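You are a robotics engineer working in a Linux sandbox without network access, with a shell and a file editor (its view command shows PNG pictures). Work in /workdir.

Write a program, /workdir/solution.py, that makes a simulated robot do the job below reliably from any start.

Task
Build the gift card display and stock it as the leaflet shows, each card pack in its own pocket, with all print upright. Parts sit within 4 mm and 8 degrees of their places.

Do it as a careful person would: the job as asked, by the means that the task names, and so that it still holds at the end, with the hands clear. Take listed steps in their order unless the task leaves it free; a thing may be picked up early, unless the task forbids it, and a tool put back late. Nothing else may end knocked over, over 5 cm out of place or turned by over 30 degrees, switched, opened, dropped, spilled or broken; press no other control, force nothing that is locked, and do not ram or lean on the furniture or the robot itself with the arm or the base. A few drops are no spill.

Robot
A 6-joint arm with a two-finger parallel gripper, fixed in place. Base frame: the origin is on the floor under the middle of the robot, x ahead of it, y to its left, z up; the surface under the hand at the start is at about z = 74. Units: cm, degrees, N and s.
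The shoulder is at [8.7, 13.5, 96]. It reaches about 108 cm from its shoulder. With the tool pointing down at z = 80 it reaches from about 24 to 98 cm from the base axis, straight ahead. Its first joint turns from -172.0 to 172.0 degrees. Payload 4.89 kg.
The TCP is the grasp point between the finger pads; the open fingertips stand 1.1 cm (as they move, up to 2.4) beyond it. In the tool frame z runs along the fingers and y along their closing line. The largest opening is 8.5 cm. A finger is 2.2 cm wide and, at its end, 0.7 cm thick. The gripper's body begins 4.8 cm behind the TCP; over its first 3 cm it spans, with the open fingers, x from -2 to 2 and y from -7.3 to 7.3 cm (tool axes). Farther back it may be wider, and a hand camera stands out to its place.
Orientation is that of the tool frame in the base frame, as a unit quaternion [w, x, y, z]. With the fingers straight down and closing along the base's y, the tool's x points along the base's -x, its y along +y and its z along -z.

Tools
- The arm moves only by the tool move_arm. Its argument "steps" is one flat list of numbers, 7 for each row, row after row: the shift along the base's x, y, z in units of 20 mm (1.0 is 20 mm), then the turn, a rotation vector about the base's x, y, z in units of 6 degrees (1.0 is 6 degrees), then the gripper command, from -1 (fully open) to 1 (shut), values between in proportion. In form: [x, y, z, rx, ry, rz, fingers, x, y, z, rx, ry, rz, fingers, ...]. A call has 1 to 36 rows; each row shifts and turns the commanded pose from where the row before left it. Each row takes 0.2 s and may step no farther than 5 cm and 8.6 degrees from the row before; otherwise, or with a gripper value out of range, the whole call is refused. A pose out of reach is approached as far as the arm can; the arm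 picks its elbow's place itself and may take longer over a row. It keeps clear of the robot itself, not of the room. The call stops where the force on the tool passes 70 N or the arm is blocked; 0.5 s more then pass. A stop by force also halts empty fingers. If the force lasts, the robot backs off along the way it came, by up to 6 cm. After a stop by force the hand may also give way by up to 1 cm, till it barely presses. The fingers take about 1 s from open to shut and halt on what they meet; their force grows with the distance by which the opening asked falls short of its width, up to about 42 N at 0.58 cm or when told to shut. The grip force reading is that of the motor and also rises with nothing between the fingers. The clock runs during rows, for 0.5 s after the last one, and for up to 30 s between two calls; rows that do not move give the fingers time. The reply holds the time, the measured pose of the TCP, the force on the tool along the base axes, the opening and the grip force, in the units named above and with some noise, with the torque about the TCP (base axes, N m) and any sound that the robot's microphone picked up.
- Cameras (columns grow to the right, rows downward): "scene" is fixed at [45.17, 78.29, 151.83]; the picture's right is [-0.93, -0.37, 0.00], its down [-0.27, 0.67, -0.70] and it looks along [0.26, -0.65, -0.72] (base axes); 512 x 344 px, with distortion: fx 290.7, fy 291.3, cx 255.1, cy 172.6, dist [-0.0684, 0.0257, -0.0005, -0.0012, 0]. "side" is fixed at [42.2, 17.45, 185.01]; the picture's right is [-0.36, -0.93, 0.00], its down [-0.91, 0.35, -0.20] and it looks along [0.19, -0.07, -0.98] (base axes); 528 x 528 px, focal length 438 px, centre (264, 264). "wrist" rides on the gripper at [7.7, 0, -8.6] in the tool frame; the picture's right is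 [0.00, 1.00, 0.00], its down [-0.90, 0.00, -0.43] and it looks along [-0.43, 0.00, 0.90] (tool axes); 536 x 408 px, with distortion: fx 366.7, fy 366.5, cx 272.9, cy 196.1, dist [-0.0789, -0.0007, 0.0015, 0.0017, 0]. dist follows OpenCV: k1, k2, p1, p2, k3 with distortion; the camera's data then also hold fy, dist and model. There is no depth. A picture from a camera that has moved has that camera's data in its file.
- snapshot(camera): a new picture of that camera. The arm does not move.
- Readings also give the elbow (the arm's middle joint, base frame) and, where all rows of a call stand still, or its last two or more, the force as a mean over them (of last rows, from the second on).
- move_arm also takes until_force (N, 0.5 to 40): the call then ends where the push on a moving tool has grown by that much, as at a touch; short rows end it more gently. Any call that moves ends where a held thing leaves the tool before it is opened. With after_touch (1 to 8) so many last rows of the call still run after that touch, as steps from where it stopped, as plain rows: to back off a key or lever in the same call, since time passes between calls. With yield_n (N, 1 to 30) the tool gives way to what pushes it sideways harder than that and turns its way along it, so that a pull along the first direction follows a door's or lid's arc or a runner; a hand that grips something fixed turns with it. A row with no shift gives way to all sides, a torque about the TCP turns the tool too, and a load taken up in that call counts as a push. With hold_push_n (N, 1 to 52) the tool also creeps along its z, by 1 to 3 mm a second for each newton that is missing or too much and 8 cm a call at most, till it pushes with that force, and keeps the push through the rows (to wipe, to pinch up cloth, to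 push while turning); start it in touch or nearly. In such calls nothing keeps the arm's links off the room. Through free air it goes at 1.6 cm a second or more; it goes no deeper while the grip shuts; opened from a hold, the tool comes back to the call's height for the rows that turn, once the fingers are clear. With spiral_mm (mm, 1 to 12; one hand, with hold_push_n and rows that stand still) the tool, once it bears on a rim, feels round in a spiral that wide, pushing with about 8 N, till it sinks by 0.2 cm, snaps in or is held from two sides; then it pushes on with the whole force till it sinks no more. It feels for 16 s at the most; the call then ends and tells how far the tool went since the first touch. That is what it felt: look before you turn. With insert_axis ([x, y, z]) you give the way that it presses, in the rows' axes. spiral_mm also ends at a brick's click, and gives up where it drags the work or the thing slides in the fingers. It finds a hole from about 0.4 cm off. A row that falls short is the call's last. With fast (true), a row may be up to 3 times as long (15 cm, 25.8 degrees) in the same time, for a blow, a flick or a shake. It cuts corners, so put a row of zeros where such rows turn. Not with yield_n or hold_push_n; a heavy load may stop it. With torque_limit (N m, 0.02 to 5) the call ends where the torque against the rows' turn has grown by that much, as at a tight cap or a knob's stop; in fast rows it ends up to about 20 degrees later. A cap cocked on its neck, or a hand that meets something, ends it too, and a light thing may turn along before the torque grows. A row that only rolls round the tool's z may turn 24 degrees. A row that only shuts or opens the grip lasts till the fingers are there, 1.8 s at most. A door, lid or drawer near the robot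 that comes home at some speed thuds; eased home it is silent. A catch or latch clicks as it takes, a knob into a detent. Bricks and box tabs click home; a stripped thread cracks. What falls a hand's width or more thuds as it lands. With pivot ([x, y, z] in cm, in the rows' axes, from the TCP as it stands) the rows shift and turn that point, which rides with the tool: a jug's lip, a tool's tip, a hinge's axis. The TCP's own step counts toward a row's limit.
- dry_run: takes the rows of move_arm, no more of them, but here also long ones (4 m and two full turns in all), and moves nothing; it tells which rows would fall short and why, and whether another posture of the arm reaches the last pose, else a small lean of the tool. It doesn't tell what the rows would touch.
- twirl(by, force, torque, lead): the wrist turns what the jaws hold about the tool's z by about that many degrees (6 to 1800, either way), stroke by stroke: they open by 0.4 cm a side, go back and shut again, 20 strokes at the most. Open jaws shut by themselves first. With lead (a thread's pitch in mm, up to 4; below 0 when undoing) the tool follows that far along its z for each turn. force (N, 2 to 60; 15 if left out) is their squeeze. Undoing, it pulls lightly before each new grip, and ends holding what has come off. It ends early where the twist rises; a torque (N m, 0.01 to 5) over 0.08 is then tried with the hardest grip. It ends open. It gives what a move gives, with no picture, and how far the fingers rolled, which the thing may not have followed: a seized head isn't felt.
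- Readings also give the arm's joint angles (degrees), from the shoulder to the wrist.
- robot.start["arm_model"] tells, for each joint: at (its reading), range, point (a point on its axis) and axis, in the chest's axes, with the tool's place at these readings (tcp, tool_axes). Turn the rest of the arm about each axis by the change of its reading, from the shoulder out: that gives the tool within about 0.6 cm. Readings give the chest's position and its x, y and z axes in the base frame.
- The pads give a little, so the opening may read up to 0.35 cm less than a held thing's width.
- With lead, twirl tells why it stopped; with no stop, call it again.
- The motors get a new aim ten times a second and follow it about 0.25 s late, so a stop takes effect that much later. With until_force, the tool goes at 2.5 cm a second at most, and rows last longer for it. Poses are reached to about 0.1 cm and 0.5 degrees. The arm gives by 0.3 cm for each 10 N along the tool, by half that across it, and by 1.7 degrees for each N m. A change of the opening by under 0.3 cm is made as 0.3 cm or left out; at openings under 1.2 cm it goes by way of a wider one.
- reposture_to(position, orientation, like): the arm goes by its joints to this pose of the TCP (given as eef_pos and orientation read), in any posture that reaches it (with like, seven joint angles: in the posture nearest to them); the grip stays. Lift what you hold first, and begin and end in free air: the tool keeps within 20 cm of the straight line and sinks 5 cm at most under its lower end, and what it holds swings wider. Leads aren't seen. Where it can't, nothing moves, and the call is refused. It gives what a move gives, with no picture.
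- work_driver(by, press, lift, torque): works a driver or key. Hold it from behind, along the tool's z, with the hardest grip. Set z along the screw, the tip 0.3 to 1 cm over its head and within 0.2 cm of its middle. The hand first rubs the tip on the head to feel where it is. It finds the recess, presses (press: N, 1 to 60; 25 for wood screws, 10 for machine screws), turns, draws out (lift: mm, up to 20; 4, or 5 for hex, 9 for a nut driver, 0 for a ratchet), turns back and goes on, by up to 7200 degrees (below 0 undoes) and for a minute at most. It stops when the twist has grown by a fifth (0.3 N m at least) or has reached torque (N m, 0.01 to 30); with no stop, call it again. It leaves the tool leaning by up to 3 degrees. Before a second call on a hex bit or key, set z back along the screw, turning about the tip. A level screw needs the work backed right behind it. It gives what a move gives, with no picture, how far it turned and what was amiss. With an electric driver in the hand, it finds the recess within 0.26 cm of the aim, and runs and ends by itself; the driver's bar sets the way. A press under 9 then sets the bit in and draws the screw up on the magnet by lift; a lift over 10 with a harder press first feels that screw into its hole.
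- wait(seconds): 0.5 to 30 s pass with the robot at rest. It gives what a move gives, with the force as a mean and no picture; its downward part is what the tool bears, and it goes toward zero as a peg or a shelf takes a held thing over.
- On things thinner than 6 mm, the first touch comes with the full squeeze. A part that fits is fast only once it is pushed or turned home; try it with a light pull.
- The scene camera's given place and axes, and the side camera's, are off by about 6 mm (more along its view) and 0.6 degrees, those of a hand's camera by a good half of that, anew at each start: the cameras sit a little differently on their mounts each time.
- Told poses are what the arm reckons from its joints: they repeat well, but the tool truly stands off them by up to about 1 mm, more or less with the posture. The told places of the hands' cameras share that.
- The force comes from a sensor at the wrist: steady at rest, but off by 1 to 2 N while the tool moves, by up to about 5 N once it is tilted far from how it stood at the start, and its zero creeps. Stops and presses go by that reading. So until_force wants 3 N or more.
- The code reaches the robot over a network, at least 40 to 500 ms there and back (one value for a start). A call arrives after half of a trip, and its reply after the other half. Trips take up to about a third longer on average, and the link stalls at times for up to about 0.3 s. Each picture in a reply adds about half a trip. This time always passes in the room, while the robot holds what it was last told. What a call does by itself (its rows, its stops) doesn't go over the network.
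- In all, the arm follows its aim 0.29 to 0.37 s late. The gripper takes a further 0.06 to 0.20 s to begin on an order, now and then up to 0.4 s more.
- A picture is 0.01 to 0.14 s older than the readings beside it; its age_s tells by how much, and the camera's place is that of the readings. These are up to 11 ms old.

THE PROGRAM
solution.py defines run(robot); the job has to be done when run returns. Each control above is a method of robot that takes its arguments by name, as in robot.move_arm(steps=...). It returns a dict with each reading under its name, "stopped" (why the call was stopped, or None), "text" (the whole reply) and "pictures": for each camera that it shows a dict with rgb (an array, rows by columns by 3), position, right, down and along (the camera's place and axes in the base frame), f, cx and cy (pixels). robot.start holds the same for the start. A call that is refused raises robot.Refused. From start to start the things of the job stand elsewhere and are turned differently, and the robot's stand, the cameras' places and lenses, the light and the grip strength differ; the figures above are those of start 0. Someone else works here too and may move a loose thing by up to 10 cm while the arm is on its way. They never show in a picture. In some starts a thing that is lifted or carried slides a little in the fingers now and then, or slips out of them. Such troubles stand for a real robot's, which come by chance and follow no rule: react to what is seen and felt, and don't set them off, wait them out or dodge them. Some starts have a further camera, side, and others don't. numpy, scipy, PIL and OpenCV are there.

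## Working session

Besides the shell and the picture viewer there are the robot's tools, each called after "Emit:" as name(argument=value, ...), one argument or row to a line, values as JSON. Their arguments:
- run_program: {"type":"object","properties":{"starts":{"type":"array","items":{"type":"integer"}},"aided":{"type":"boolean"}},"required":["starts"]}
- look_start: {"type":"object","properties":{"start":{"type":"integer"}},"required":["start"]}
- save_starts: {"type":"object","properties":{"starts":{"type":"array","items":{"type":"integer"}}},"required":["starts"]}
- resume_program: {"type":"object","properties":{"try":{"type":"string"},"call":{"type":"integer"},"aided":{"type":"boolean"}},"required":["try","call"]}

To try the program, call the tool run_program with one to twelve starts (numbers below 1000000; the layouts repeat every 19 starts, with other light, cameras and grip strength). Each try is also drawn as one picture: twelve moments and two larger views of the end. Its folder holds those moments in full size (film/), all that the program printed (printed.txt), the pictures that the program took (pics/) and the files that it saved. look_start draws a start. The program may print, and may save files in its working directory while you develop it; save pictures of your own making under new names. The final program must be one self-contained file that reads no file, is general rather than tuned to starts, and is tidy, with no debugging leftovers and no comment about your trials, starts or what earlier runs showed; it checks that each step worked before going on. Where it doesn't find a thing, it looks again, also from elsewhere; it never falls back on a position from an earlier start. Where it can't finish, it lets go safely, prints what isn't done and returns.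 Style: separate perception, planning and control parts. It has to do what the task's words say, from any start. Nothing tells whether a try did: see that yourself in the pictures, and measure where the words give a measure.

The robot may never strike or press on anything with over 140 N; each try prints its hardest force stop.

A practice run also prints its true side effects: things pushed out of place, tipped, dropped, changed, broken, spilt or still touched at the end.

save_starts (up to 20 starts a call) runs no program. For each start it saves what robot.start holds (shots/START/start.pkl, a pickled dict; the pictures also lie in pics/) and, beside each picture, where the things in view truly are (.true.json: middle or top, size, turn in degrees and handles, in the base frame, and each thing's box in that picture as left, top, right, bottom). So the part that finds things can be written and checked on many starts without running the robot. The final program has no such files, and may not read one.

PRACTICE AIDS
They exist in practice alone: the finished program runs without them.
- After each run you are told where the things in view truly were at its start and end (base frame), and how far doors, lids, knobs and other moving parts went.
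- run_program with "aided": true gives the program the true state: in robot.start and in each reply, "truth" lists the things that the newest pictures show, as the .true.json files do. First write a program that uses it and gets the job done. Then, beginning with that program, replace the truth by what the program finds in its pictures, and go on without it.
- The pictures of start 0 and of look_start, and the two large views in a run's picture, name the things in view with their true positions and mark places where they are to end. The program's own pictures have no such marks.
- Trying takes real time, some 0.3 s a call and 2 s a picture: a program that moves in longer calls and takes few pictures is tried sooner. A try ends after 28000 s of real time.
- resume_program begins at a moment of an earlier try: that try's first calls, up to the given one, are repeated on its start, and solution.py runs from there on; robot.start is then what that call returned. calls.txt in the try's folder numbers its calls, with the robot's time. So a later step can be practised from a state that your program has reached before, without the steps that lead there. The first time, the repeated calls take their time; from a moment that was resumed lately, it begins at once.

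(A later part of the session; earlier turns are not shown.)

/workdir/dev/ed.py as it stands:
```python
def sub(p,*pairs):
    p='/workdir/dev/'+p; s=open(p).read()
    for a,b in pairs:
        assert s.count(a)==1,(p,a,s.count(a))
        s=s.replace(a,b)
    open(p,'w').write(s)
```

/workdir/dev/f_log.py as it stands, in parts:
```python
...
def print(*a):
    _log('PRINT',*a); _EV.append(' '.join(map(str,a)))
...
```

```bash
cd /workdir/dev && cat src/40_edges.py
```

```text
# ======================================================================================
# Perception: pictures, and fitting shapes to their edges
# ======================================================================================

@dataclass(eq=False)
class Thing:
    name: str
    shape: Shape
    colour: str
    pose: np.ndarray = None
    last_seen: np.ndarray = None

    def forget(self):
        if self.pose is not None:
            self.pose, self.last_seen = None, self.pose

    @property
    def middle(self):
        return carried(self.pose, self.shape.middle)

    @property
    def level(self):
        """An upright frame in the thing's middle, turned as its length lies, or its height if it is on end."""
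        return frame(self.middle, heading_of(self.pose[:3, 0 if abs(self.pose[2, 0]) < 0.9 else 2]) * UP)

    @property
    def heights(self):
        """How high over the table its lowest and its highest point are."""
        levels = carried(self.pose, self.shape.skin)[:, 2] - TABLE_HEIGHT
        return levels.min(), levels.max()

    @property
    def flat(self):
        """Whether it rests on the table with one of its faces."""
        return np.abs(self.pose[2, :3]).max() > 0.9995 and self.heights[0] < 0.25

    @property
    def racked(self):
        return self.shape in RACKS and self.pose[2, 2] > 0.99 and abs(self.pose[2, 3] - TABLE_HEIGHT - RACK_FLOOR) < 0.4


class WristCamera:
    """The camera's told place on the tool, and how it truly sits as against that."""

    def __init__(self):
        self.mount, self.sightings = CAMERA_MOUNT, 0
        self.error, self.calibrated = np.eye(4), False

    def note_mount(self, mount):
        self.sightings += 1
        self.mount = nudged(self.mount, offset(self.mount, mount) / self.sightings)


class Picture:
    def __init__(self, data, camera, opening):
        self.camera, self.opening = camera, round(float(opening), 1)
        self.rgb = np.asarray(data['rgb'], np.uint8)
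        self.height, self.width = self.rgb.shape[:2]
        axes = np.array([data['right'], data['down'], data['along']], float).T
        self.told = frame(data['position'], Rotation.from_matrix(axes).as_rotvec(degrees=True))
        self.focal = np.array([data['f'], data.get('fy', data['f'])])
        self.centre = np.array([data['cx'], data['cy']])
        self.distortion = data.get('dist', np.zeros(5))
        smooth = cv2.GaussianBlur(self.rgb.astype(np.float32), (0, 0), 0.6)
        self.slopes = [cv2.Scharr(smooth, cv2.CV_32F, *order).astype(np.int16) for order in ((1, 0), (0, 1))]
        self.grain = float(np.median(np.linalg.norm(self.slopes[0], axis=2))) + 10
        self.cache = {}

    @property
    def pose(self):
        return self.told @ self.camera.error

    @property
    def tool(self):
        return self.told @ inverse(self.camera.mount)

    def project(self, points):
        """Pixels of points in the base frame; those out of the lens's field land far outside."""
        local = carried(inverse(self.pose), points)
        x, y = (local[..., i] / np.maximum(local[..., 2], 1e-3) for i in (0, 1))
        square = np.minimum(x * x + y * y, 1.6)
        k1, k2, p1, p2, k3 = self.distortion
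        gain = 1 + square * (k1 + square * (k2 + square * k3))
        near = square < 1.6
        column = x * gain + near * (2 * p1 * x * y + p2 * (square + 2 * x * x))
        row = y * gain + near * (p1 * (square + 2 * y * y) + 2 * p2 * x * y)
        return np.clip(np.stack([column, row], -1) * self.focal + self.centre, -9999, 9999)

    def rays(self, pixels):
        """The points that lie 1 cm deep along the pixels' lines of sight."""
        lens = np.array([[self.focal[0], 0, self.centre[0]], [0, self.focal[1], self.centre[1]], [0, 0, 1]])
        flat = cv2.undistortPoints(pixels[:, None].astype(float), lens, np.array(self.distortion, float))[:, 0]
        return carried(self.pose, np.column_stack([flat, np.ones(len(flat))]))

    def free(self):
        """1 where the hand doesn't cover the picture."""
        key = ('free', self.camera.calibrated)
        if key not in self.cache:
            mask = np.ones((self.height, self.width), np.uint8)
            spheres = hand_spheres(self.opening)
            centres = carried(self.tool, spheres[:, :3])
            depths = carried(inverse(self.pose), centres)[:, 2]
            slack = 0.17 if self.camera.calibrated else 0.5
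            for pixel, depth, sphere in zip(self.project(centres), depths, spheres):
                if sphere[3] < 1 and depth > 4:
                    radius = self.focal[0] * (1.15 * sphere[3] + slack) / depth
                    cv2.circle(mask, tuple(int(v) for v in pixel), int(radius), 0, -1)
            self.cache[key] = mask
        return self.cache[key]

    def shows(self, pixels, border=4):
        inside = (pixels > border).all(-1) & (pixels < (self.width - border, self.height - border)).all(-1)
        return inside & (sampled(self.free(), pixels) > 0)


def sampled(image, pixels):
    """The image's values at an array of pixels, 0 outside."""
    pixels = np.asarray(pixels, np.float32)
    rows = pixels.reshape(len(pixels), int(np.prod(pixels.shape[1:-1])), 2)
    if not len(rows):
        return np.zeros(pixels.shape[:-1] + image.shape[2:], np.float32)
    values = cv2.remap(image, rows, None, cv2.INTER_LINEAR)
    return values.reshape(pixels.shape[:-1] + image.shape[2:]).astype(np.float32)


def entries(eye, points, thing):
    """At what share of the way from the eye to each point the thing is met; inf if it is missed."""
    back = inverse(thing.pose)
    origin = carried(back, eye)
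    rays = carried(back, points) - origin
    rays[np.abs(rays) < 1e-9] = 1e-9

    def met(low, high, ways):
        first, second = (low + 0.03 - origin) / ways, (high - 0.03 - origin) / ways
        entry, leave = np.minimum(first, second).max(1), np.maximum(first, second).min(1)
        return np.where((entry < leave) & (leave > 0), entry, np.inf)

    shares = met(thing.shape.low, thing.shape.high, rays)
    near = np.isfinite(shares)
    if near.any() and len(thing.shape.boxes) > 1:
        shares[near] = np.min([met(low, high, rays[near]) for low, high in thing.shape.boxes], axis=0)
    return shares


def hidden(eye, points, things):
    """Which of the points one of the things hides from the eye."""
    covered = np.zeros(len(points), bool)
    for thing in things:
        covered |= entries(eye, points, thing) < 1
    return covered


class EdgeSight:
    """The edge points of a thing that one picture should show, and the contrast across each."""

    STEP = 0.5

    def __init__(self, picture, thing, others, reach, anchor):
        shape, pose = thing.shape, thing.pose
        points = carried(pose, shape.points)
        pixels = picture.project(points)
        tangents = picture.project(points + 0.02 * shape.directions @ pose[:3, :3].T) - pixels
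        local = carried(inverse(picture.pose), points)
        scale = picture.focal[0] / np.maximum(local[:, 2], 1e-3)
        keep = picture.shows(pixels) & (np.linalg.norm(tangents, axis=1) > 0.02 * 0.15 * scale)
        keep[keep] = ~hidden(picture.pose[:3, 3], points[keep], [thing, *others])
        points, local, pixels, tangents = points[keep], local[keep], pixels[keep], unit(tangents[keep])
        normals = tangents @ np.array([[0, 1], [-1, 0]])
        pull = np.stack([((picture.project(points + 0.01 * axis) - pixels) * normals).sum(1) / 0.01
                         for axis in np.eye(3)], 1)
        in_anchor, in_camera = pull @ anchor[:3, :3], pull @ picture.pose[:3, :3]
        self.by_pose = np.hstack([in_anchor, np.radians(np.cross(carried(inverse(anchor), points), in_anchor))])
        self.by_camera = -np.hstack([in_camera, np.radians(np.cross(local, in_camera))])
        self.pixels, self.normals, self.numbers = pixels, normals, shape.edge_numbers[keep]
        self.outer = self._outer(picture, thing, local[:, 2], pull, points)
        self.weights = self._weights(tangents)
        self.across = np.arange(-reach, reach + self.STEP / 2, self.STEP)
        self.contrast = self._contrast(picture, tangents)

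    @staticmethod
    def _outer(picture, thing, depths, pull, points):
        """Which points lie on the outline, with the background on one side."""
        eye = picture.pose[:3, 3]
        aside = pull / (pull * pull).sum(1, keepdims=True)
        met = [hidden(eye, eye + 3 * (points + 1.5 * side * aside - eye), [thing]) for side in (-1, 1)]
        return met[0] != met[1]

    def _weights(self, tangents):
        """Points of one edge count as a few; inner edges that crowd another count little."""
        gaps = self.pixels[None] - self.pixels[:, None]
        beside = np.abs((gaps * self.normals[:, None]).sum(2)) < 3
        along = np.abs((gaps * tangents[:, None]).sum(2)) < 14
        rival = (np.abs(tangents @ tangents.T) > 0.95) & (self.numbers[None] != self.numbers[:, None])
        crowded = (beside & along & rival).any(1) & ~self.outer
        counts = np.bincount(self.numbers, minlength=1)[self.numbers]
        return np.where(crowded, 0.03, 1.0) * np.minimum(1, 2.5 / np.sqrt(counts))

    def _contrast(self, picture, tangents):
        spots = self.pixels[:, None] + self.across[None, :, None] * self.normals[:, None]
        slope_x, slope_y = (sum(sampled(slope, spots + tap * tangents[:, None]) for tap in (-2, -1, 0, 1, 2)) / 5
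                            for slope in picture.slopes)
        normal, tangent = (((slope_x * way[:, None, :1] + slope_y * way[:, None, 1:]) ** 2).sum(2)
                           for way in (self.normals, tangents))
        return np.sqrt(np.maximum(normal - tangent, 0)) * picture.shows(spots) / picture.grain

    def nearest_edges(self, reach):
        """For each point, the pixels to the picture's best edge nearby, and that edge's contrast."""
        before, at, after = self.contrast[:, :-2], self.contrast[:, 1:-1], self.contrast[:, 2:]
        places = self.across[1:-1]
        merit = np.where((at > before) & (at >= after), np.sqrt(at), 0) * np.exp(-(places / reach) ** 2)
        rows, best = np.arange(len(at)), merit.argmax(1)
        before, at, after = before[rows, best], at[rows, best], after[rows, best]
        fraction = 0.5 * (before - after) / np.minimum(before - 2 * at + after, -1e-6)
        return places[best] + self.STEP * np.clip(fraction, -1, 1), np.where(merit[rows, best] > 0, at, 0)


@dataclass
class Fit:
    """How things must move to match the pictures, and the share of their edges that then agrees.

    The weakest share is that of the edges which pin the things down along one level axis.
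    """
    motion: np.ndarray
    support: float = 0.0
    weakest: float = 0.0
    expected: float = 0.0

    @property
    def merit(self):
        return self.support + 0.5 * self.weakest


def search_edges(sights, spread):
    """The step within the spread that lays the most points on edges."""
    contrast = np.vstack([sight.contrast for sight in sights]).astype(np.float32)
    weights = np.concatenate([sight.weights for sight in sights])
    used = np.flatnonzero(weights > 0.1)
    used = used[::max(1, len(used) // 300)]
    if len(used) < 6:
        return np.zeros(6)
    strength = contrast[used] / (contrast[used] + 4)
    moves = (np.vstack([sight.by_pose for sight in sights])[used] / EdgeSight.STEP).astype(np.float32)
    weights, width = weights[used] / weights[used].sum(), strength.shape[1]
    random = np.random.default_rng(0)
    trials = random.uniform(-1, 1, (3000, 6)) * random.uniform(0.3, 1, (3000, 1)) * spread
    trials[0] = 0
    for blur, kept, scatter in ((2.0, 30, 0.12), (1.2, 12, 0.05), (0.7, 5, 0.02), (0.4, 1, 0)):
        soft = cv2.GaussianBlur(cv2.dilate(strength, np.ones((1, 2 * round(blur) + 1))), (0, 1), 2 * blur)
        columns = np.clip(np.rint(trials.astype(np.float32) @ moves.T).astype(int) + width // 2, 0, width - 1)
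        scores = soft[np.arange(len(used)), columns] @ weights - 0.015 * ((trials / spread) ** 2).sum(1)
        best = trials[np.argsort(-scores)[:kept]]
        around = np.repeat(best, 1200 // kept, 0)
        trials = np.vstack([best, around + scatter * spread * random.normal(size=around.shape)])
    return best[0]


def edge_equations(sights, reach):
    """Pixel misses of all edge points, how far each is to be trusted and how well it agrees, and their weights."""
    misses, contrast = (np.concatenate(parts) for parts in zip(*(s.nearest_edges(reach) for s in sights)))
    weights = np.concatenate([sight.weights for sight in sights])
    trust = weights * contrast ** 2 / (contrast ** 2 + 16) / (1 + (2.5 * misses / reach) ** 2) ** 2 / 0.5 ** 2
    agreement = np.exp(-(misses / 1.2) ** 4) * contrast ** 4 / (contrast ** 4 + 2.5 ** 4)
    return misses, trust, agreement, weights


def fit_edges(pictures, things, anchor, spread, others=()):
    """Fits things that move as one; their poses are good to the spread, a shift and a turn in the anchor's axes."""
    spread, total = np.asarray(spread, float), np.zeros(6)

    def sights(reach):
        moved = nudged(anchor, total)
        trials = [replace(thing, pose=moved @ inverse(anchor) @ thing.pose) for thing in things]
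        return [EdgeSight(picture, trial, [*others, *(other for other in trials if other is not trial)], reach, moved)
                for picture in pictures for trial in trials]

    glimpses = sights(1)
    counts = np.reshape([len(sight.pixels) for sight in glimpses], (len(pictures), -1)).sum(1)
    pictures = [picture for picture, count in zip(pictures, counts) if count > 5]
    if not pictures:
        return Fit(np.eye(4))
    moves = np.vstack([sight.by_pose for sight in glimpses]) * spread
    reach = int(np.clip(np.percentile(np.linalg.norm(moves, axis=1), 90), 3, 70)) + 3
    for share in (1, 0.3) if reach > 16 else (1,):
        total += search_edges(sights(int(share * reach)), share * spread)
    for reach in (3.0, 2.0, 1.5, 1.5):
        current = sights(4)
        misses, trust, agreement, weights = edge_equations(current, reach)
        slopes = np.vstack([sight.by_pose for sight in current])
        knowledge = slopes.T @ (slopes * trust[:, None]) + np.diag(4 / spread ** 2)
        total += np.linalg.solve(knowledge, slopes.T @ (trust * misses) - 4 * total / spread ** 2)
    pinning = weights[:, None] * unit(slopes[:, :3])[:, :2] ** 2
    support, weakest = weights @ agreement / (weights.sum() + 2), (agreement @ pinning + 0.7) / (pinning.sum(0) + 1)
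    return Fit(nudged(anchor, total) @ inverse(anchor), support, weakest.min(), weights.sum())


def calibrate(camera, pictures, base):
    """Finds how the camera sits and where the base stands from views all round it."""
    choices, loosely = [], (1.5, 1.5, 1.2, 1, 1, 4)
    for pose in (base.pose, base.pose @ HALF_TURN):
        fits = [fit_edges([picture], [replace(base, pose=pose)], pose, loosely) for picture in pictures]
        views = [(picture, fit.motion @ pose) for picture, fit in zip(pictures, fits) if fit.support > 0.45]
        choices.append((sum(fit.support * fit.expected for fit in fits), pose, views))
    _, base.pose, views = max(choices, key=lambda choice: choice[0])
    if len(views) < 4:
        return False
    spread, total = np.array([0.5] * 6 + [1.0, 1.0, 0.3, 0.03, 0.03, 3.0]), np.zeros(12)
    for reach in (None, 3.0, 2.0, 1.5, 1.5):
        if reach is None:
            sights = [EdgeSight(picture, replace(base, pose=pose), [], 1, pose) for picture, pose in views]
            steps = [offset(base.pose, pose) for _, pose in views]
            misses = np.concatenate([sight.by_pose @ step for sight, step in zip(sights, steps)])
            trust = np.concatenate([sight.weights for sight in sights])
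        else:
            sights = [EdgeSight(picture, base, [], 4, base.pose) for picture, _ in views]
            misses, trust, agreement, weights = edge_equations(sights, reach)
        slopes = np.vstack([np.hstack([sight.by_camera, sight.by_pose]) for sight in sights])
        knowledge = slopes.T @ (slopes * trust[:, None]) + np.diag(1 / spread ** 2)
        step = np.linalg.solve(knowledge, slopes.T @ (trust * misses) - total / spread ** 2)
        total += step
        camera.error, base.pose = nudged(camera.error, step[:6]), nudged(base.pose, step[6:])
    camera.calibrated = np.average(agreement, weights=weights) > 0.5
    return camera.calibrated
```

```bash
cd /workdir/dev && cat src/50_finder.py src/55_scene.py
```

```text
# ======================================================================================
# Perception: finding things by their colour
# ======================================================================================

HUES = {'red': (2, 9), 'coral': (13, 8), 'orange': (21, 9), 'yellow': (38, 11), 'green': (133, 30),
        'blue': (224, 20), 'purple': (271, 22), 'pink': (334, 16)}
TABLE_AREA = ((16.0, 122.0), (-76.0, 70.0))


def balanced(picture):
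    """Hue, saturation and value of the picture, with the grey table as the unit of colour."""
    if 'grey' not in picture.cache:
        pixels = picture.project(grid(np.arange(30, 100, 1.0), np.arange(-60, 55, 1.0), [TABLE_HEIGHT]))
        colours = sampled(picture.rgb, pixels[picture.shows(pixels)])
        greys = colours[colours.min(1) > 0.72 * colours.max(1)]
        if len(greys) < 50:
            greys = picture.rgb[picture.free() > 0]
        dull = greys[greys.sum(1) <= np.percentile(greys.sum(1), 85)]
        picture.cache['grey'] = np.maximum(np.median(dull, axis=0), 1).astype(np.float32)
    return cv2.cvtColor(picture.rgb / picture.cache['grey'], cv2.COLOR_RGB2HSV)


def likeness(picture, colour):
    """How much each pixel looks like the colour, from 0 to 1."""
    if colour not in picture.cache:
        hue, saturation, value = np.moveaxis(balanced(picture), 2, 0)
        if colour == 'white':
            image = np.clip((value - 1.15) / 0.4, 0, 1) * np.clip((0.3 - saturation) / 0.1, 0, 1)
            size = 2 * int(1.3 * picture.focal[0] / max(picture.pose[2, 3] - TABLE_HEIGHT, 12)) + 1
            image = cv2.morphologyEx(image, cv2.MORPH_CLOSE, cv2.getStructuringElement(cv2.MORPH_ELLIPSE, (size, size)))
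        else:
            middle, width = HUES[colour]
            image = np.exp(-(wrapped(hue - middle) / width) ** 4) * np.clip((saturation - 0.15) / 0.15, 0, 1)
            image = cv2.morphologyEx(image * (value > 0.2), cv2.MORPH_CLOSE, np.ones((5, 5)))
        picture.cache[colour] = (255 * image).astype(np.uint8)
    return picture.cache[colour] * np.float32(1 / 255)


def narrowed(picture, colour):
    """The picture with only those edges that lie in or next to about this colour."""
    narrow = copy(picture)
    if colour in HUES:
        hue, saturation, _ = np.moveaxis(balanced(picture), 2, 0)
        akin = (np.abs(wrapped(hue - HUES[colour][0])) < 45) & (saturation > 0.2)
        narrow.slopes = np.array(picture.slopes) * cv2.dilate(akin.astype(np.uint8), np.ones((5, 5)))[..., None]
    return narrow


def blind_depths(picture, colour, known):
    """For each pixel, the depth behind which the known things leave nothing to learn of the colour."""
    small = (picture.height // 4, picture.width // 4)
    points = picture.rays(grid(np.arange(small[0]), np.arange(small[1]))[:, ::-1] * 4 + 1.5)
    depths = np.full(len(points), 1e3, np.float32)
    for thing in known:
        met = entries(picture.pose[:3, 3], points, thing)
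        alike = thing.colour == colour or thing.shape is LEAFLET
        depths = np.minimum(depths, np.where(alike & np.isfinite(met), 0, met + 1).astype(np.float32))
    depths = cv2.erode(depths.reshape(small), np.ones((3, 3)))
    return cv2.resize(depths, (picture.width, picture.height), interpolation=cv2.INTER_NEAREST) * picture.free()


@dataclass
class Pattern:
    """A pose of rest over the table's origin, and the probes that tell it.

    A probe is a colour, a height, spots in x and y, and a weight: below 0 where the colour must be absent.
    """
    rest: np.ndarray
    probes: list
    symmetric: bool


@lru_cache(maxsize=None)
def resting_pattern(shape, colour, tilt=(0, 0, 0), raised=0.0):
    rest = shifted(shape.rest(tilt), raised * UP)
    size = np.abs(rest[:3, :3]) @ shape.size
    tall, reach = size[2], size[:2] / 2 + 1.6
    spots = grid(*(np.arange(-extent // 0.25, extent // 0.25 + 1) * 0.25 for extent in reach))
    heights = np.linspace(raised + tall - 0.2, max(raised + 0.3, 2.3 * bool(raised)), 1 if tall < 3.5 else 4)
    random, probes = np.random.default_rng(0), []
    for height in np.roll(heights, len(heights) // 2):
        gaps = shape.gaps(carried(inverse(rest), np.column_stack([spots, np.full(len(spots), height)])))
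        for chosen, weight in ((gaps < 0.16, 1.0), ((gaps > 0.7) & (gaps < 1.5), -0.6)):
            probes.append((colour, height, random.permutation(spots[chosen])[:90], weight / len(heights)))
    return Pattern(rest, probes, shape is not SIDE)


def leaflet_pattern():
    """The leaflet's blue drawings, the white paper between them and the bare table at its foot."""
    rows = [('white', 5.0, [(-19, -15), (-4, 4), (16, 19)], 0.3), ('blue', 5.0, [(-19, -15), (-4, 4), (16, 19)], -0.2),
            ('blue', 7.3, [(6, 14)], 0.2), ('blue', 1.6, [(6, 14)], 0.2), ('blue', 21.4, [(-18, -12.5)], 0.15),
            ('white', 11.0, [(11, 19)], 0.15), ('white', 5.0, [(-24, -22), (22, 24)], -0.2)]
    probes = [('white', 0.0, grid(np.arange(-20, 20.0), [-2.5, -1.5]), -0.2)]
    for colour, rise, stretches, weight in reversed(rows):
        points = carried(LEAFLET_REST, grid(np.concatenate([np.arange(*part, 0.5) for part in stretches]), [0], [rise]))
        probes.insert(0, (colour, points[0, 2], points[:, :2], weight))
    return Pattern(LEAFLET_REST, probes, False)


class Scan:
    """How likely a colour is at each spot over the table, by what all the pictures show there."""

    CELL, MARGIN = 0.5, 70

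    def __init__(self, pictures, known, area=TABLE_AREA):
        self.pictures, self.known = pictures, known
        self.xs, self.ys = (np.arange(low, high, self.CELL) for low, high in area)
        self.blind, self.layers = {}, {}

    def layer(self, colour, height):
        if colour not in self.blind:
            self.blind[colour] = [blind_depths(picture, colour, self.known) for picture in self.pictures]
        if (colour, height) not in self.layers:
            points = np.stack(np.broadcast_arrays(self.xs[:, None], self.ys, TABLE_HEIGHT + height), -1)
            total, count = np.full(points.shape[:2], 0.05), 0.25
            for picture, blind in zip(self.pictures, self.blind[colour]):
                pixels = picture.project(points)
                seen = sampled(blind, pixels) > np.maximum((points - picture.pose[:3, 3]) @ picture.pose[:3, 2], 1)
                total, count = total + seen * sampled(likeness(picture, colour), pixels), count + seen
            self.layers[colour, height] = np.pad((total / count).astype(np.float32), self.MARGIN)
        return self.layers[colour, height]

    def guesses(self, pattern, count=4):
        """The best (score, pose) pairs for the pattern, placed anywhere and turned in any way."""
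        margin, first = self.MARGIN, self.layer(*pattern.probes[0][:2])
        likely = cv2.dilate(first, np.ones((11, 11) if pattern.rest is LEAFLET_REST else (5, 5))) > 0.4
        cells = np.flatnonzero(np.pad(likely[margin:-margin, margin:-margin], margin))
        cells = cells[::1 + len(cells) // 6000]
        yaws, stride = np.arange(-180, 180, 5), first.shape[1]
        scores = np.zeros((len(yaws), len(cells)), np.float32)
        for colour, height, spots, weight in pattern.probes:
            layer = self.layer(colour, height).ravel()
            for row, yaw in enumerate(yaws):
                steps = np.rint(spots @ frame(turn=yaw * UP)[:2, :2].T / self.CELL).astype(int) @ (stride, 1)
                scores[row] += weight * layer[cells[:, None] + steps].mean(1)
        places = np.column_stack([self.xs[cells // stride - margin], self.ys[cells % stride - margin]])
        found = []
        while len(found) < count and scores.size and scores.max() > 0.12:
            row, cell = np.unravel_index(scores.argmax(), scores.shape)
            pose = frame((*places[cell], TABLE_HEIGHT), yaws[row] * UP) @ pattern.rest
            found.append((float(scores[row, cell]), pose))
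            turned = np.abs(wrapped(yaws - yaws[row]))
            alike = (np.minimum(turned, 180 - turned) if pattern.symmetric else turned) < 12
            scores[np.ix_(alike, np.linalg.norm(places - places[cell], axis=1) < 2.0)] = 0
        return found


# ======================================================================================
# Perception: what stands where
# ======================================================================================

PACK_COLOURS = ('red', 'orange', 'green', 'blue', 'purple', 'pink')
FALLS = {SIDE: [(90, 0, 0), (-90, 0, 0)], HEADER: [(90, 0, 0)], STRIP: [(90, 0, 0)],
         SHELF: [(90, 0, 0), (0, 90, 0)], PACK: [(90, 0, 0), (0, 90, 0)]}


def freedom(thing, shift):
    """The spread of a thing's pose if it may be off by this shift: what rests flat on the table stays flat."""
    turn = 5 * shift
    if thing.racked or thing.shape is LEAFLET:
        return shift, shift, 0.1, 2.0, 0.1, turn
    if thing.flat:
        return shift, shift, 0.1, 0.1, 0.1, turn
    return shift, shift, shift / 2, turn, turn, turn


def leanings(thing):
    """The poses of a thing that is propped up along one edge or at one end, and else rests on the table."""
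    pitch = np.degrees(2.5 / thing.shape.size[0])
    for way, turn in itertools.product((-1, 1), ((25, 0, 0), (50, 0, 0), (0, pitch, 0), (0, 2 * pitch, 0))):
        tilted = replace(thing, pose=thing.level @ frame(turn=way * np.array(turn)) @ inverse(thing.level) @ thing.pose)
        yield shifted(tilted.pose, -tilted.heights[0] * UP)


def slips(lever, fresh, pressed):
    """How a part may have moved between the pads: a slide, a pivot, the spread round them, and how unlikely that is.

    It may slide down or, if it is held off its balance, pivot with the heavy end down.
    Pressed against something, it may pivot either way.
    """
    cases = [(0, 0, (0.08, 0.06, 0.2), 0), (0, 0, (0.25, 0.25, 0.2), 0.07)] if fresh else [(0, 0, (0.02, 0.06, 0.2), 0)]
    if abs(lever) < 1.2:
        cases += [(slide, 0, (0.08, 0.3, 0.2), 0.07 + 0.06 * slide) for slide in np.arange(0.3, 2.2, 0.3)]
    else:
        cases += [(0.1, np.sign(lever) * pivot, (0.05, 0.15, 2.0), 0.12 + 0.003 * pivot) for pivot in (1.5, 4, 7)]
    doubt = 0.12 if pressed else 0.22
    return cases + [(0, pivot, (0.1, 0.2, 2.0), doubt + 0.003 * abs(pivot)) for pivot in range(-16, 17, 4)]


class Scene:
    """The things on the table; a thing's pose is None while it isn't known."""

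    LIKELY, SURE, BEYOND_DOUBT, FLAWLESS = 0.72, 0.9, 1.15, 1.45

    def __init__(self):
        self.camera = WristCamera()
        self.base, self.leaflet = Thing('base', BASE, 'blue'), Thing('leaflet', LEAFLET, 'white')
        self.parts = [Thing('header', HEADER, 'blue'), Thing('strip', STRIP, 'coral')]
        self.parts += [Thing('side', SIDE, 'yellow') for _ in range(2)]
        self.parts += [Thing('shelf', SHELF, 'white') for _ in range(3)]
        self.parts += [Thing(f'{colour} pack', PACK, colour) for colour in PACK_COLOURS]
        self.racks = [Thing('rack', shape, 'white') for shape in (SIDE_RACK, SIGN_RACK)]

    def known(self, *but):
        return [thing for thing in [self.base, self.leaflet, *self.racks, *self.parts]
                if thing.pose is not None and thing not in but]

    def missing(self):
        return [thing for thing in [self.leaflet, *self.parts] if thing.pose is None]

    def sketch(self, pictures):
        """Places the base and the leaflet by colour alone, as the camera isn't calibrated yet."""
        for thing, pattern in ((self.base, resting_pattern(BASE, 'blue')), (self.leaflet, leaflet_pattern())):
            guesses = Scan(pictures, self.known(thing)).guesses(pattern, 1)
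            thing.pose = guesses[0][1] if guesses and guesses[0][0] > 0.55 else None

    def guesses(self, thing, scan, fallen):
        """Poses that the thing may have: standing as it is laid out, or in any way if it may have fallen."""
        if thing.shape is LEAFLET:
            return [pose for _, pose in scan.guesses(leaflet_pattern(), 2)]
        rests = [((0, 0, 0), RACK_FLOOR * (thing.shape in RACKS))]
        if fallen:
            rests += [*itertools.product(FALLS[thing.shape], (0.0, BASE_TOP)), ((0, 0, 0), BASE_TOP)]
        scored = [guess for rest in rests for guess in scan.guesses(resting_pattern(thing.shape, thing.colour, *rest))]
        scored = sorted(scored, key=lambda guess: -guess[0])[:10]
        poses = [pose for score, pose in scored if score > max(0.25, 0.7 * scored[0][0])]
        if fallen and thing.shape in (SHELF, HEADER):
            poses = [pose @ flip for pose in poses for flip in flips(thing.shape)[::2]]
        if thing.shape is SIDE:
            poses += [other.pose @ frame((0, way * 2 * RACKS[SIDE][1], 0)) for other in self.known(thing)
                      if other.shape is SIDE and other.racked for way in (-1, 1)]
        return poses if thing.last_seen is None else [*poses, thing.last_seen]

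    def plausible(self, thing, pictures, others):
        """Whether a thing at this pose is clear of its likes and shows its colour; white tells too little."""
        points = carried(thing.pose, thing.shape.core)
        if any(other.shape.spans(carried(inverse(other.pose), points)).mean() > 0.2
               for other in others if other.colour == thing.colour and other.shape not in (LEAFLET, BASE)):
            return False
        shades = []
        for picture in pictures:
            pixels = picture.project(points)
            seen = picture.shows(pixels) & ~hidden(picture.pose[:3, 3], points, others)
            shades += list(sampled(likeness(picture, thing.colour), pixels[seen]))
        return thing.colour == 'white' or sum(shades) >= 0.3 * len(shades)

    def best_fit(self, thing, pictures, poses, spread, best=(0.0, None)):
        """The merit and the pose that the best of these guesses comes to, if it beats the best so far."""
        others = self.known(thing)
        for pose in poses:
            trial = replace(thing, pose=pose)
            fit = fit_edges(pictures, [trial], trial.level, spread(trial), others)
            trial.pose = fit.motion @ pose
            if fit.merit > best[0] and fit.expected > 11 and self.plausible(trial, pictures, others):
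                best = fit.merit, trial.pose
        return best

    def find(self, thing, pictures, area=TABLE_AREA, fallen=False):
        """Searches the pictures for the thing, and notes its pose if its edges bear it out."""
        poses = self.guesses(thing, Scan(pictures, self.known(thing), area), fallen)
        best = self.best_fit(thing, pictures, poses, lambda trial: freedom(trial, 1.4))
        if fallen and best[0] < self.BEYOND_DOUBT and thing.shape is not LEAFLET:
            leaning = [pose for guess in poses[:4] for pose in leanings(replace(thing, pose=guess))]
            to_beat = best[0] + 0.05, best[1]
            best = self.best_fit(thing, pictures, leaning, lambda _: (1.2, 1.2, 0.8, 14, 7, 7), to_beat)
        thing.pose = best[1] if best[0] > self.LIKELY else None

    def find_missing(self, pictures, area=TABLE_AREA, fallen=False):
        found = self.missing()
        for thing in found:
            self.find(thing, pictures, area, fallen)
        found = [thing for thing in found if thing.pose is not None]
        for rack in self.racks:
            self.find_rack(rack, pictures)
        for part in found:
            self.face_print(part, pictures, either_way_up=abs(part.pose[2, 2]) < 0.7)

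    def find_rack(self, rack, pictures):
        """A rack stands between the two parts that it holds, or to one side of a single one."""
        parts = [part for part in self.known() if part.racked and RACKS[part.shape][0] is rack.shape]
        feet = np.reshape([part.pose[:3, 3] for part in parts], (-1, 3))
        if rack.pose is not None and rack.shape.spans(carried(inverse(rack.pose), feet)).all():
            self.refit(rack, pictures, freedom(rack, 0.8))
        elif len(parts) == 2:
            rack.pose = shifted(parts[0].level, (parts[1].pose - parts[0].pose)[:3, 3] / 2)
            rack.pose[2, 3] = TABLE_HEIGHT
        elif parts:
            poses = [parts[0].level @ frame((0, way * RACKS[parts[0].shape][1], TABLE_HEIGHT - parts[0].middle[2]))
                     for way in (-1, 1)]
            rack.pose = self.best_fit(rack, pictures, poses, lambda trial: freedom(trial, 0.4))[1]

    def refit(self, thing, pictures, spread):
        """Improves a known thing's pose; tells whether the pictures show it about there."""
        fit = fit_edges(pictures, [thing], thing.level, spread, self.known(thing))
        seen = fit.support > 0.5 and fit.weakest > 0.33
        if seen:
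            thing.pose = fit.motion @ thing.pose
        return seen

    def forget_moved(self, things, pictures, merit):
        """Drops the poses of the things that the pictures should show, and don't show with this merit."""
        for thing in things:
            fit = fit_edges(pictures, [thing], thing.level, freedom(thing, 0.4), self.known(thing))
            if fit.expected > 8 * len(pictures) and fit.merit < merit:
                thing.forget()

    def find_at(self, part, pictures, place):
        """Looks for a part in its place, or caught higher up and aslant; its pose is None if it isn't there."""
        def spread(_):
            return 0.3, 0.15, 0.3, 3, 1, 0.6

        best = self.best_fit(part, pictures, [place], spread)
        if best[0] < 1.05:
            caught = [shifted(place, rise * UP) @ frame(turn=(0, pitch, 0)) for rise in np.arange(0.5, 2.6, 0.5)
                      for pitch in np.degrees(np.arange(-2, 3) * min(rise, 1.0) / part.shape.size[0])]
            best = self.best_fit(part, pictures, caught, spread, (best[0] + 0.05, best[1]))
        part.forget()
        part.pose = best[1] if best[0] > self.SURE else None

    def ink(self, part, pose, pictures):
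        """How many spots on the upper half of the part's front show print, and how many are seen."""
        length, thickness, height = part.shape.size
        spots = grid(np.linspace(-0.4, 0.4, 40) * length, [-thickness / 2], np.linspace(0.57, 0.9, 8) * height)
        points, counts = carried(pose, spots), np.zeros(2)
        for picture in pictures:
            eye, pixels = picture.pose[:3, 3], picture.project(points)
            if angle_between(eye - pose[:3, 3], -pose[:3, 1]) < 72:
                pixels = pixels[picture.shows(pixels) & ~hidden(eye, points, self.known(part))]
                shades = sampled(picture.rgb, pixels).min(1)
                if len(shades) > 40:
                    counts += (shades > 1.25 * np.percentile(shades, 25) + 12).sum(), len(shades)
        return counts

    def face_print(self, part, pictures, either_way_up, enough=1.0):
        """Turns the frame of a printed part so that the print is in the upper half of its front.

        It stays as it is if that shows a large enough share of ink. Packs are printed on both faces.
        """
        if part.shape in PRINTED and part.pose is not None:
            count = 4 if either_way_up and part.shape is not HEADER else 2
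            poses = [part.pose @ flip for flip in flips(part.shape)[:count]]
            counts = np.array([self.ink(part, pose, pictures) for pose in poses])
            if part.shape is PACK:
                counts = np.repeat(counts[::2] + counts[1::2], 2, axis=0)
            part.pose = poses[np.argmax(np.minimum((counts[:, 0] + 2.4) / (counts[:, 1] + 40), enough))]

    def read_plan(self, pictures):
        """The pack colour of each pocket in the leaflet's plan, by (row, side); None if unclear."""
        pockets = list(itertools.product(range(len(NOTCHES)), (-1, 1)))
        votes = np.zeros((len(pockets), len(PACK_COLOURS)))
        for number, (row, side) in enumerate(pockets):
            drawn = grid(side * POCKET_X + np.linspace(-3, 3, 9), [SIDE_Y + NOTCHES[row][0]]) * PLAN_SCALE + PLAN_MIDDLE
            points = carried(self.leaflet.pose, np.insert(drawn, 1, -0.2, axis=1))
            seen = 1.0
            for picture in pictures:
                pixels = picture.project(points)
                pixels = pixels[picture.shows(pixels) & ~hidden(picture.pose[:3, 3], points, self.known())]
                votes[number] += [sampled(likeness(picture, colour), pixels).sum() for colour in PACK_COLOURS]
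                seen += len(pixels)
            votes[number] /= seen
        rows, columns = linear_sum_assignment(-votes)
        if np.sort(votes[rows, columns])[1] < 0.3:
            return None
        return {pockets[row]: PACK_COLOURS[column] for row, column in zip(rows, columns)}

    def hold_in(self, picture, part, fresh=False, pressed=False):
        """Refits a held part; tells whether it is seen. Only a fresh grip is fitted across the pads."""
        picture, pads = narrowed(picture, part.colour), picture.tool @ frame((0, 0, fingertip(picture.opening) - 0.8))
        ahead = unit(np.cross(pads[:3, 1], UP))
        pads[:3, 0], pads[:3, 2] = ahead, np.cross(ahead, pads[:3, 1])
        across, lean = (0.15, 0.6) if fresh else (0.02, 0.08)
        lever, best = carried(inverse(pads) @ part.pose, part.shape.balance)[0], (0.0, None)
        for slide, pivot, (along, down, turn), doubt in slips(lever, fresh, pressed):
            if best[0] + doubt < self.FLAWLESS:
                trial = replace(part, pose=pads @ frame((0, 0, -slide), (0, pivot, 0)) @ inverse(pads) @ part.pose)
                fit = fit_edges([picture], [trial], pads, (along, across, down, lean, turn, lean), self.known(part))
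                merit = fit.merit - doubt * np.clip(40 / (fit.expected + 1), 1, 2)
                if fit.support > 0.5 and merit > best[0]:
                    best = merit, fit.motion @ trial.pose
        if best[1] is not None:
            part.pose = best[1]
        return best[1] is not None

    def register(self, pictures, display, reach=0.4, guess=None):
        """Shifts the display as a whole to where the pictures show it; False if they show that it is gone."""
        motion = np.eye(4) if guess is None else guess @ inverse(self.base.pose)
        trials = [replace(thing, pose=motion @ thing.pose) for thing in display]
        spread = reach, reach, 0.1, 0.1, 0.1, 2 * reach
        fit = fit_edges(pictures, trials, trials[0].level, spread, self.known(*display))
        in_view = fit.expected > 50
        if in_view and fit.merit > self.LIKELY:
            for thing, trial in zip(display, trials):
                thing.pose = fit.motion @ trial.pose
            return True
        return guess is None and (fit.merit > 0.6 or not in_view)

    def relocate(self, pictures, display):
        """Searches the pictures for a display that has been moved; tells whether it is found."""
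        guesses = Scan(pictures, self.known(*display)).guesses(resting_pattern(BASE, 'blue'))
        poses = [pose if pose[:3, 0] @ self.base.pose[:3, 0] > 0 else pose @ HALF_TURN for _, pose in guesses]
        return any(self.register(pictures, display, 2.0, pose) for pose in poses)
```

```bash
cd /workdir/dev && cat src/60_kinematics.py; for s in 130 131 133 134 135 138; do echo == $s; grep -h "Looking again" /workdir/runs/026_start$s/printed.txt; done
```

```text
# ======================================================================================
# Planning: reach, clearance and routes
# ======================================================================================

class Kinematics:
    """The arm's joints for a tool pose, in the elbow-up posture that it starts in."""

    CLEAR_OF_ITSELF = np.array([(-90, 165), (-90, 107), (11, 156), (-60, 250), (16, 146), (-172, 172)])

    def __init__(self, start):
        model = start['arm_model']
        joints = [i for i, axis in enumerate(model['axis']) if np.linalg.norm(axis) > 0.5]
        points = np.array(model['point'], float)[joints] + start['chest position']
        across = np.array(model['axis'][joints[1]], float)
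        tcp, along = np.array(model['tcp']) + start['chest position'], np.array(model['tool_axes'][2])
        self.hand = (tcp - points[4]) @ along
        wrist = tcp - self.hand * along
        self.origin = np.array([points[0, 0], points[0, 1], points[1, 2]])
        self.aside = (wrist - self.origin) @ across
        self.upper, self.fore, self.link = (np.linalg.norm(np.cross(end - start, across)) for start, end in
                                            ((points[1], points[2]), (points[2], points[3]), (points[3], wrist)))
        ranges = np.array(model['range'], float)[joints]
        self.limits = np.clip(self.CLEAR_OF_ITSELF, ranges[:, :1] + 3, ranges[:, 1:] - 3)

    def posture(self, tool):
        """Joint angles and spheres that fill the links, or None where the pose is out of reach."""
        along = tool[:3, 2]
        wrist = tool[:3, 3] - self.hand * along - self.origin
        radius = np.hypot(wrist[0], wrist[1])
        if radius < self.aside + 8:
            return None
        heading = np.arctan2(wrist[1], wrist[0]) - np.arcsin(self.aside / radius)
        ahead = np.array([np.cos(heading), np.sin(heading), 0])
        across = np.array([-ahead[1], ahead[0], 0])
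        forward, rise = along @ ahead, along[2]
        link = unit(forward * UP - rise * ahead)
        fore_end = wrist - self.link * link - self.aside * across
        cosine = (fore_end @ fore_end - self.upper ** 2 - self.fore ** 2) / (2 * self.upper * self.fore)
        if abs(cosine) > 1 or abs(along @ across) > 0.96:
            return None
        bend = np.arccos(cosine)
        lean = np.arctan2(fore_end @ ahead, fore_end[2]) - np.arctan2(self.fore * np.sin(bend),
                                                                      self.upper + self.fore * cosine)
        angles = np.degrees([heading, lean, bend, lean + bend + np.pi / 2 - np.arctan2(link @ ahead, link[2]),
                             np.arccos(along @ across), np.arctan2(tool[:3, 1] @ link, -tool[:3, 0] @ link)])
        if (angles < self.limits[:, 0]).any() or (angles > self.limits[:, 1]).any():
            return None
        elbow = self.upper * (np.sin(lean) * ahead + np.cos(lean) * UP)
        side = self.aside * across
        centres = np.vstack([np.linspace(elbow / 2, elbow, 5) + side, np.linspace(elbow, fore_end, 9),
                             np.linspace(fore_end + side / 2, fore_end + side, 2), [wrist - 5 * link, wrist]])
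        return angles, np.hstack([centres + self.origin, np.full((len(centres), 1), 6.2)])

    def reaches(self, *tools, spare=0.0):
        """Whether the arm gets to all these poses with so many degrees to spare in each joint."""
        postures = map(self.posture, tools)
        return all(posture and np.abs(self.limits.T - posture[0]).min() >= spare for posture in postures)

    def attitude(self, tool):
        """The tool's tilt from straight down, and its spin counted as the wrist would wind it."""
        axis = np.cross(-UP, tool[:3, 2])
        tilt = unit(axis) * angle_between(-UP, tool[:3, 2])
        level = frame(turn=-tilt) @ tool @ POINTING_DOWN
        spin = np.degrees(np.arctan2(level[1, 0], level[0, 0]))
        posture = self.posture(tool)
        unwound = posture[0][0] - posture[0][5] if posture else np.degrees(np.arctan2(tool[1, 3], tool[0, 3]))
        return np.append(tilt, unwound + wrapped(spin - unwound))

    def between(self, start, end, shares):
        """Poses along the straight way from one pose to another."""
        first, last = self.attitude(start), self.attitude(end)
        poses = []
        for share in shares:
            attitude = first + share * (last - first)
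            place = start[:3, 3] + share * (end[:3, 3] - start[:3, 3])
            poses.append(frame(place, attitude[:3]) @ frame(turn=attitude[3] * UP) @ POINTING_DOWN)
        return poses

    def span(self, start, end, shift, turn):
        """How many steps of this shift and turn lie between two poses."""
        change = self.attitude(end) - self.attitude(start)
        return max(np.linalg.norm(end[:3, 3] - start[:3, 3]) / shift,
                   (np.linalg.norm(change[:3]) + abs(change[3])) / turn)


def placed(pose, spheres):
    return np.hstack([carried(pose, spheres[:, :3]), spheres[:, 3:]])


def skin_spheres(shape, pose):
    return np.hstack([carried(pose, shape.skin), np.zeros((len(shape.skin), 1))])


def clearance(spheres, things, enough=6.0):
    """The least distance from the spheres to the things, capped at what is enough."""
    least = enough
    for thing in things:
        shape = thing.shape
        local = carried(inverse(thing.pose), spheres[:, :3])
        rough = np.linalg.norm(np.maximum(np.abs(local - shape.middle) - shape.size / 2, 0), axis=1)
        near = rough - spheres[:, 3] < least
        if near.any():
            least = min(least, (shape.gaps(local[near]) - spheres[near, 3]).min())
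    return least


def lowest(spheres):
    return (spheres[:, 2] - spheres[:, 3]).min()


class Router:
    """Finds ways for the hand, and what it holds, that keep clear of the known things."""

    HEADROOM, MARGIN = 7.0, 3.0

    def __init__(self, kinematics):
        self.kinematics = kinematics

    def room(self, tools, body, things, headroom=0.0):
        """The least clearance of arm and body over these poses; far below zero if out of reach."""
        postures = [self.kinematics.posture(tool) for tool in tools]
        if any(posture is None for posture in postures):
            return -99.0
        if len(tools) > 1 and np.abs(np.diff([angles for angles, _ in postures], axis=0)).max() > 60:
            return -99.0
        spheres = np.vstack([placed(tool, body) for tool in tools] + [links for _, links in postures])
        return min(clearance(spheres, things), lowest(spheres) - TABLE_HEIGHT - headroom)

    def room_along(self, start, end, body, things, headroom=0.0):
        count = int(self.kinematics.span(start, end, 1.5, 7.0)) + 2
        return self.room(self.kinematics.between(start, end, np.linspace(0, 1, count)), body, things, headroom)

    def raised(self, tool, body, level, pull=0.0, lean=0.0):
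        """The pose that has the body's lowest point at the level, leaning and drawn toward the robot."""
        inward = unit((self.kinematics.origin - tool[:3, 3]) * (1, 1, 0))
        high = frame(tool[:3, 3], lean * np.cross(UP, inward)) @ shifted(tool, -tool[:3, 3])
        high = shifted(high, UP * max(0.0, level - lowest(placed(high, body))))
        drawn = (shifted(high, distance * inward) for distance in np.arange(pull, pull + 30, 1.5))
        return next(filter(self.kinematics.reaches, drawn), None)

    def way_up(self, tool, body, things, level, pull, need):
        """A pose at the level that the tool can go straight to with the room that it needs, or None."""
        highs = (self.raised(tool, body, level, pull + more, lean) for more in (0, 8) for lean in (0, 18, 36))
        return next((high for high in highs
                     if high is not None and self.room_along(tool, high, body, things) > need), None)

    def route(self, start, goal, body, things):
        """Waypoints up from the start, across and down to the goal, or None."""
        if not self.kinematics.reaches(goal):
            return None
        needs = [min(1.0, self.room([tool], body, things) - 0.1) for tool in (start, goal)]
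        if self.kinematics.span(start, goal, 6, 25) < 1 and self.room_along(start, goal, body, things) > min(needs):
            return [goal]
        best = 1.2, None
        for pull, rise in itertools.product((0, 12), (0.1, 3, 6, 9, 12, 15, 19, 24)):
            level = TABLE_HEIGHT + self.HEADROOM + rise
            first = self.way_up(start, body, things, level, pull, needs[0])
            last = None if first is None else self.way_up(goal, body, things, level, pull, needs[1])
            room = 0 if last is None else self.room_along(first, last, body, things, self.HEADROOM - 4)
            if room > best[0]:
                best = room, [first, last, goal]
            if room > self.MARGIN:
                break
        return best[1]


def viewpoint(target, distance, heading, slant):
    """The tool pose whose camera sees the target along the heading, at a slant from straight down."""
    tool = frame(turn=heading * UP) @ frame(turn=(0, 25.5 - slant, 0)) @ POINTING_DOWN
    camera = tool @ CAMERA_MOUNT
    return shifted(tool, np.asarray(target) - distance * camera[:3, 2] - camera[:3, 3])


== 130
== 131
== 133
== 134
== 135
== 138
```

```bash
cd /workdir/dev && cat ev.sh; for s in 130 131 133 134 135 138; do echo == $s; ./ev.sh 026_start$s 2>&1 | grep -i -E "trouble|again" | cut -c1-200; done
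```

```text
#!/bin/bash
# ev.sh run [first last] : the events of a run
grep -E "^PRINT|^plan:|^find:|^face_print|^route|^  #" /workdir/runs/$1/log.txt | awk '/^  #/{n=$1;next}{print n,$0}' | awk '!/find:/ || substr($1,2)>30' | sed -E 's/ \([0-9.]+s\)//; s/; the commanded pose is now the measured one//; s/Looking again, as //; s/ +/ /g; s/\[ /[/g; s/ open .*//; s/ pack//g; s/ of [0-9]+ n/ n/; s/(\.[0-9])[0-9]( |\])/\1\2/g' | cut -c1-130 | sed -n "${2:-1},${3:-999}p"
== 130
== 131
== 133
== 134
== 135
== 138
```

```bash
cd /workdir/dev && PYTHONPATH=. python - <<'EOF'
from ed import sub
sub('src/40_edges.py',("self._outer(picture, thing, local[:, 2], pull, points)","self._outer(picture, thing, pull, points)"),
    ("def _outer(picture, thing, depths, pull, points):","def _outer(picture, thing, pull, points):"))
EOF
python build.py && python unused.py | head -3; cp -r src src_v9; python -c "
import importlib.util,time
t=time.time()
s=importlib.util.spec_from_file_location('solution','/workdir/solution.py'); m=importlib.util.module_from_spec(s)
import sys; sys.modules['solution']=m
s.loader.exec_module(m); print('ok',time.time()-t)"; tail -15 /workdir/solution.py
```

```text
2096 lines
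120
534     trials = random.uniform(-1, 1, (3000, 6)) * random.uniform(0.3, 1, (3000, 1)) * spread
535     trials[0] = 0
ok 0.39206647872924805
                self.lookout.review(self.scene.base.middle)
        raise Trouble('all attempts are used up')


def run(robot):
    job = Job(robot)
    try:
        job.work()
        print('The display is built and stocked.')
    except Trouble as trouble:
        job.empty_hand()
        with suppress(Trouble):
            job.hand.rise()
        undone = ', '.join(seat.name for seat in job.empty_seats()) or 'everything'
        print(f'Stopped, as {trouble}. Not done: {undone}.')
```

```bash
cd /workdir/dev && for s in 130 131 133 134 135 138; do echo == $s; ./ev.sh 026_start$s 2>&1 | grep -A3 -E "PRINT" | grep -v "^--" | grep -v "built and" | cut -c1-130; done
```

```text
== 130
#363 PRINT the strip is not in its seat.
#373 find: strip at [64.0 6.3 78.1] up [0.1 0. 0.9] sup 0.8 weak 0.8 n42
#373 plan: strip -> strip tilt 6 tips [-5.5 0. -3.7 -0. -0. -180. ] roll 0
== 131
#120 PRINT the shelf has moved.
#130 plan: shelf -> shelf 3 tilt 0 tips [-0. 0. -1.2 0. 0. 0. ] roll 0
#153 plan: orange -> orange tilt 0 tips [-0. 0. -3.8 0. 0. 0. ] roll 0
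#176 plan: blue -> blue tilt 0 tips [-0. 0. -3.8 -0. -0. -180. ] roll 0
== 133
#338 PRINT the display has moved.
#364 find: strip at [86.0 38.5 76.8] up [-0. 0.0 1. ] sup 0.7 weak 0.7 n5
#364 plan: strip -> strip tilt 0 tips [-2. 0. -3.7 -0. -0. -180. ] roll 0
== 134
#134 PRINT the shelf has moved.
#144 plan: shelf -> shelf 3 tilt 0 tips [-0. 0. -1.2 -0. -0. -180. ] roll 0
#167 plan: orange -> orange tilt 0 tips [-0. 0. -3.8 0. 0. 0. ] roll 0
#190 plan: blue -> blue tilt 0 tips [-0. 0. -3.8 0. 0. 0. ] roll 0
== 135
#201 PRINT the arm stopped on its way: stopped in row 7: the held thing left the tool.
#212 face_print: blue up [0. 1. 0.]
#212 plan: blue -> free spot tilt 45 tips [-0. 0.2 -2.7 -41.7 -100.8 100.8] roll 0
#246 plan: blue -> blue tilt 45 tips [-0. 0. -3.8 0. -45. 0. ] roll 0
#416 PRINT the arm stopped on its way: stopped in row 5: the held thing left the tool.
#427 find: strip at [90.6 39.3 76.8] up [0. -0.0 1. ] sup 0.8 weak 0.8 n6
#427 plan: strip -> strip tilt 3 tips [-5.5 0. -3.7 -0. -0. -180. ] roll 4
== 138
#166 PRINT the arm stopped on its way: stopped in row 14: the held thing left the tool.
#177 face_print: orange up [0.2 0.9 0.0]
#177 face_print: pink up [0. 1. 0.]
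#177 plan: orange -> free spot tilt 16 tips [-0. -0. -2.7 87.7 23.5 23.5] roll 0
#269 PRINT the arm stopped on its way: stopped in row 4: the held thing left the tool.
#280 plan: purple -> purple tilt 0 tips [-0. 0. -3.8 0. 0. 0. ] roll 0
#305 plan: pink -> free spot tilt 30 tips [-0. -0. -2.7 -29.5 -110.4 110.4 ] roll -6
#336 plan: pink -> pink tilt 30 tips [2.6 0. -3.8 0. -60. 0. ] roll 0
```

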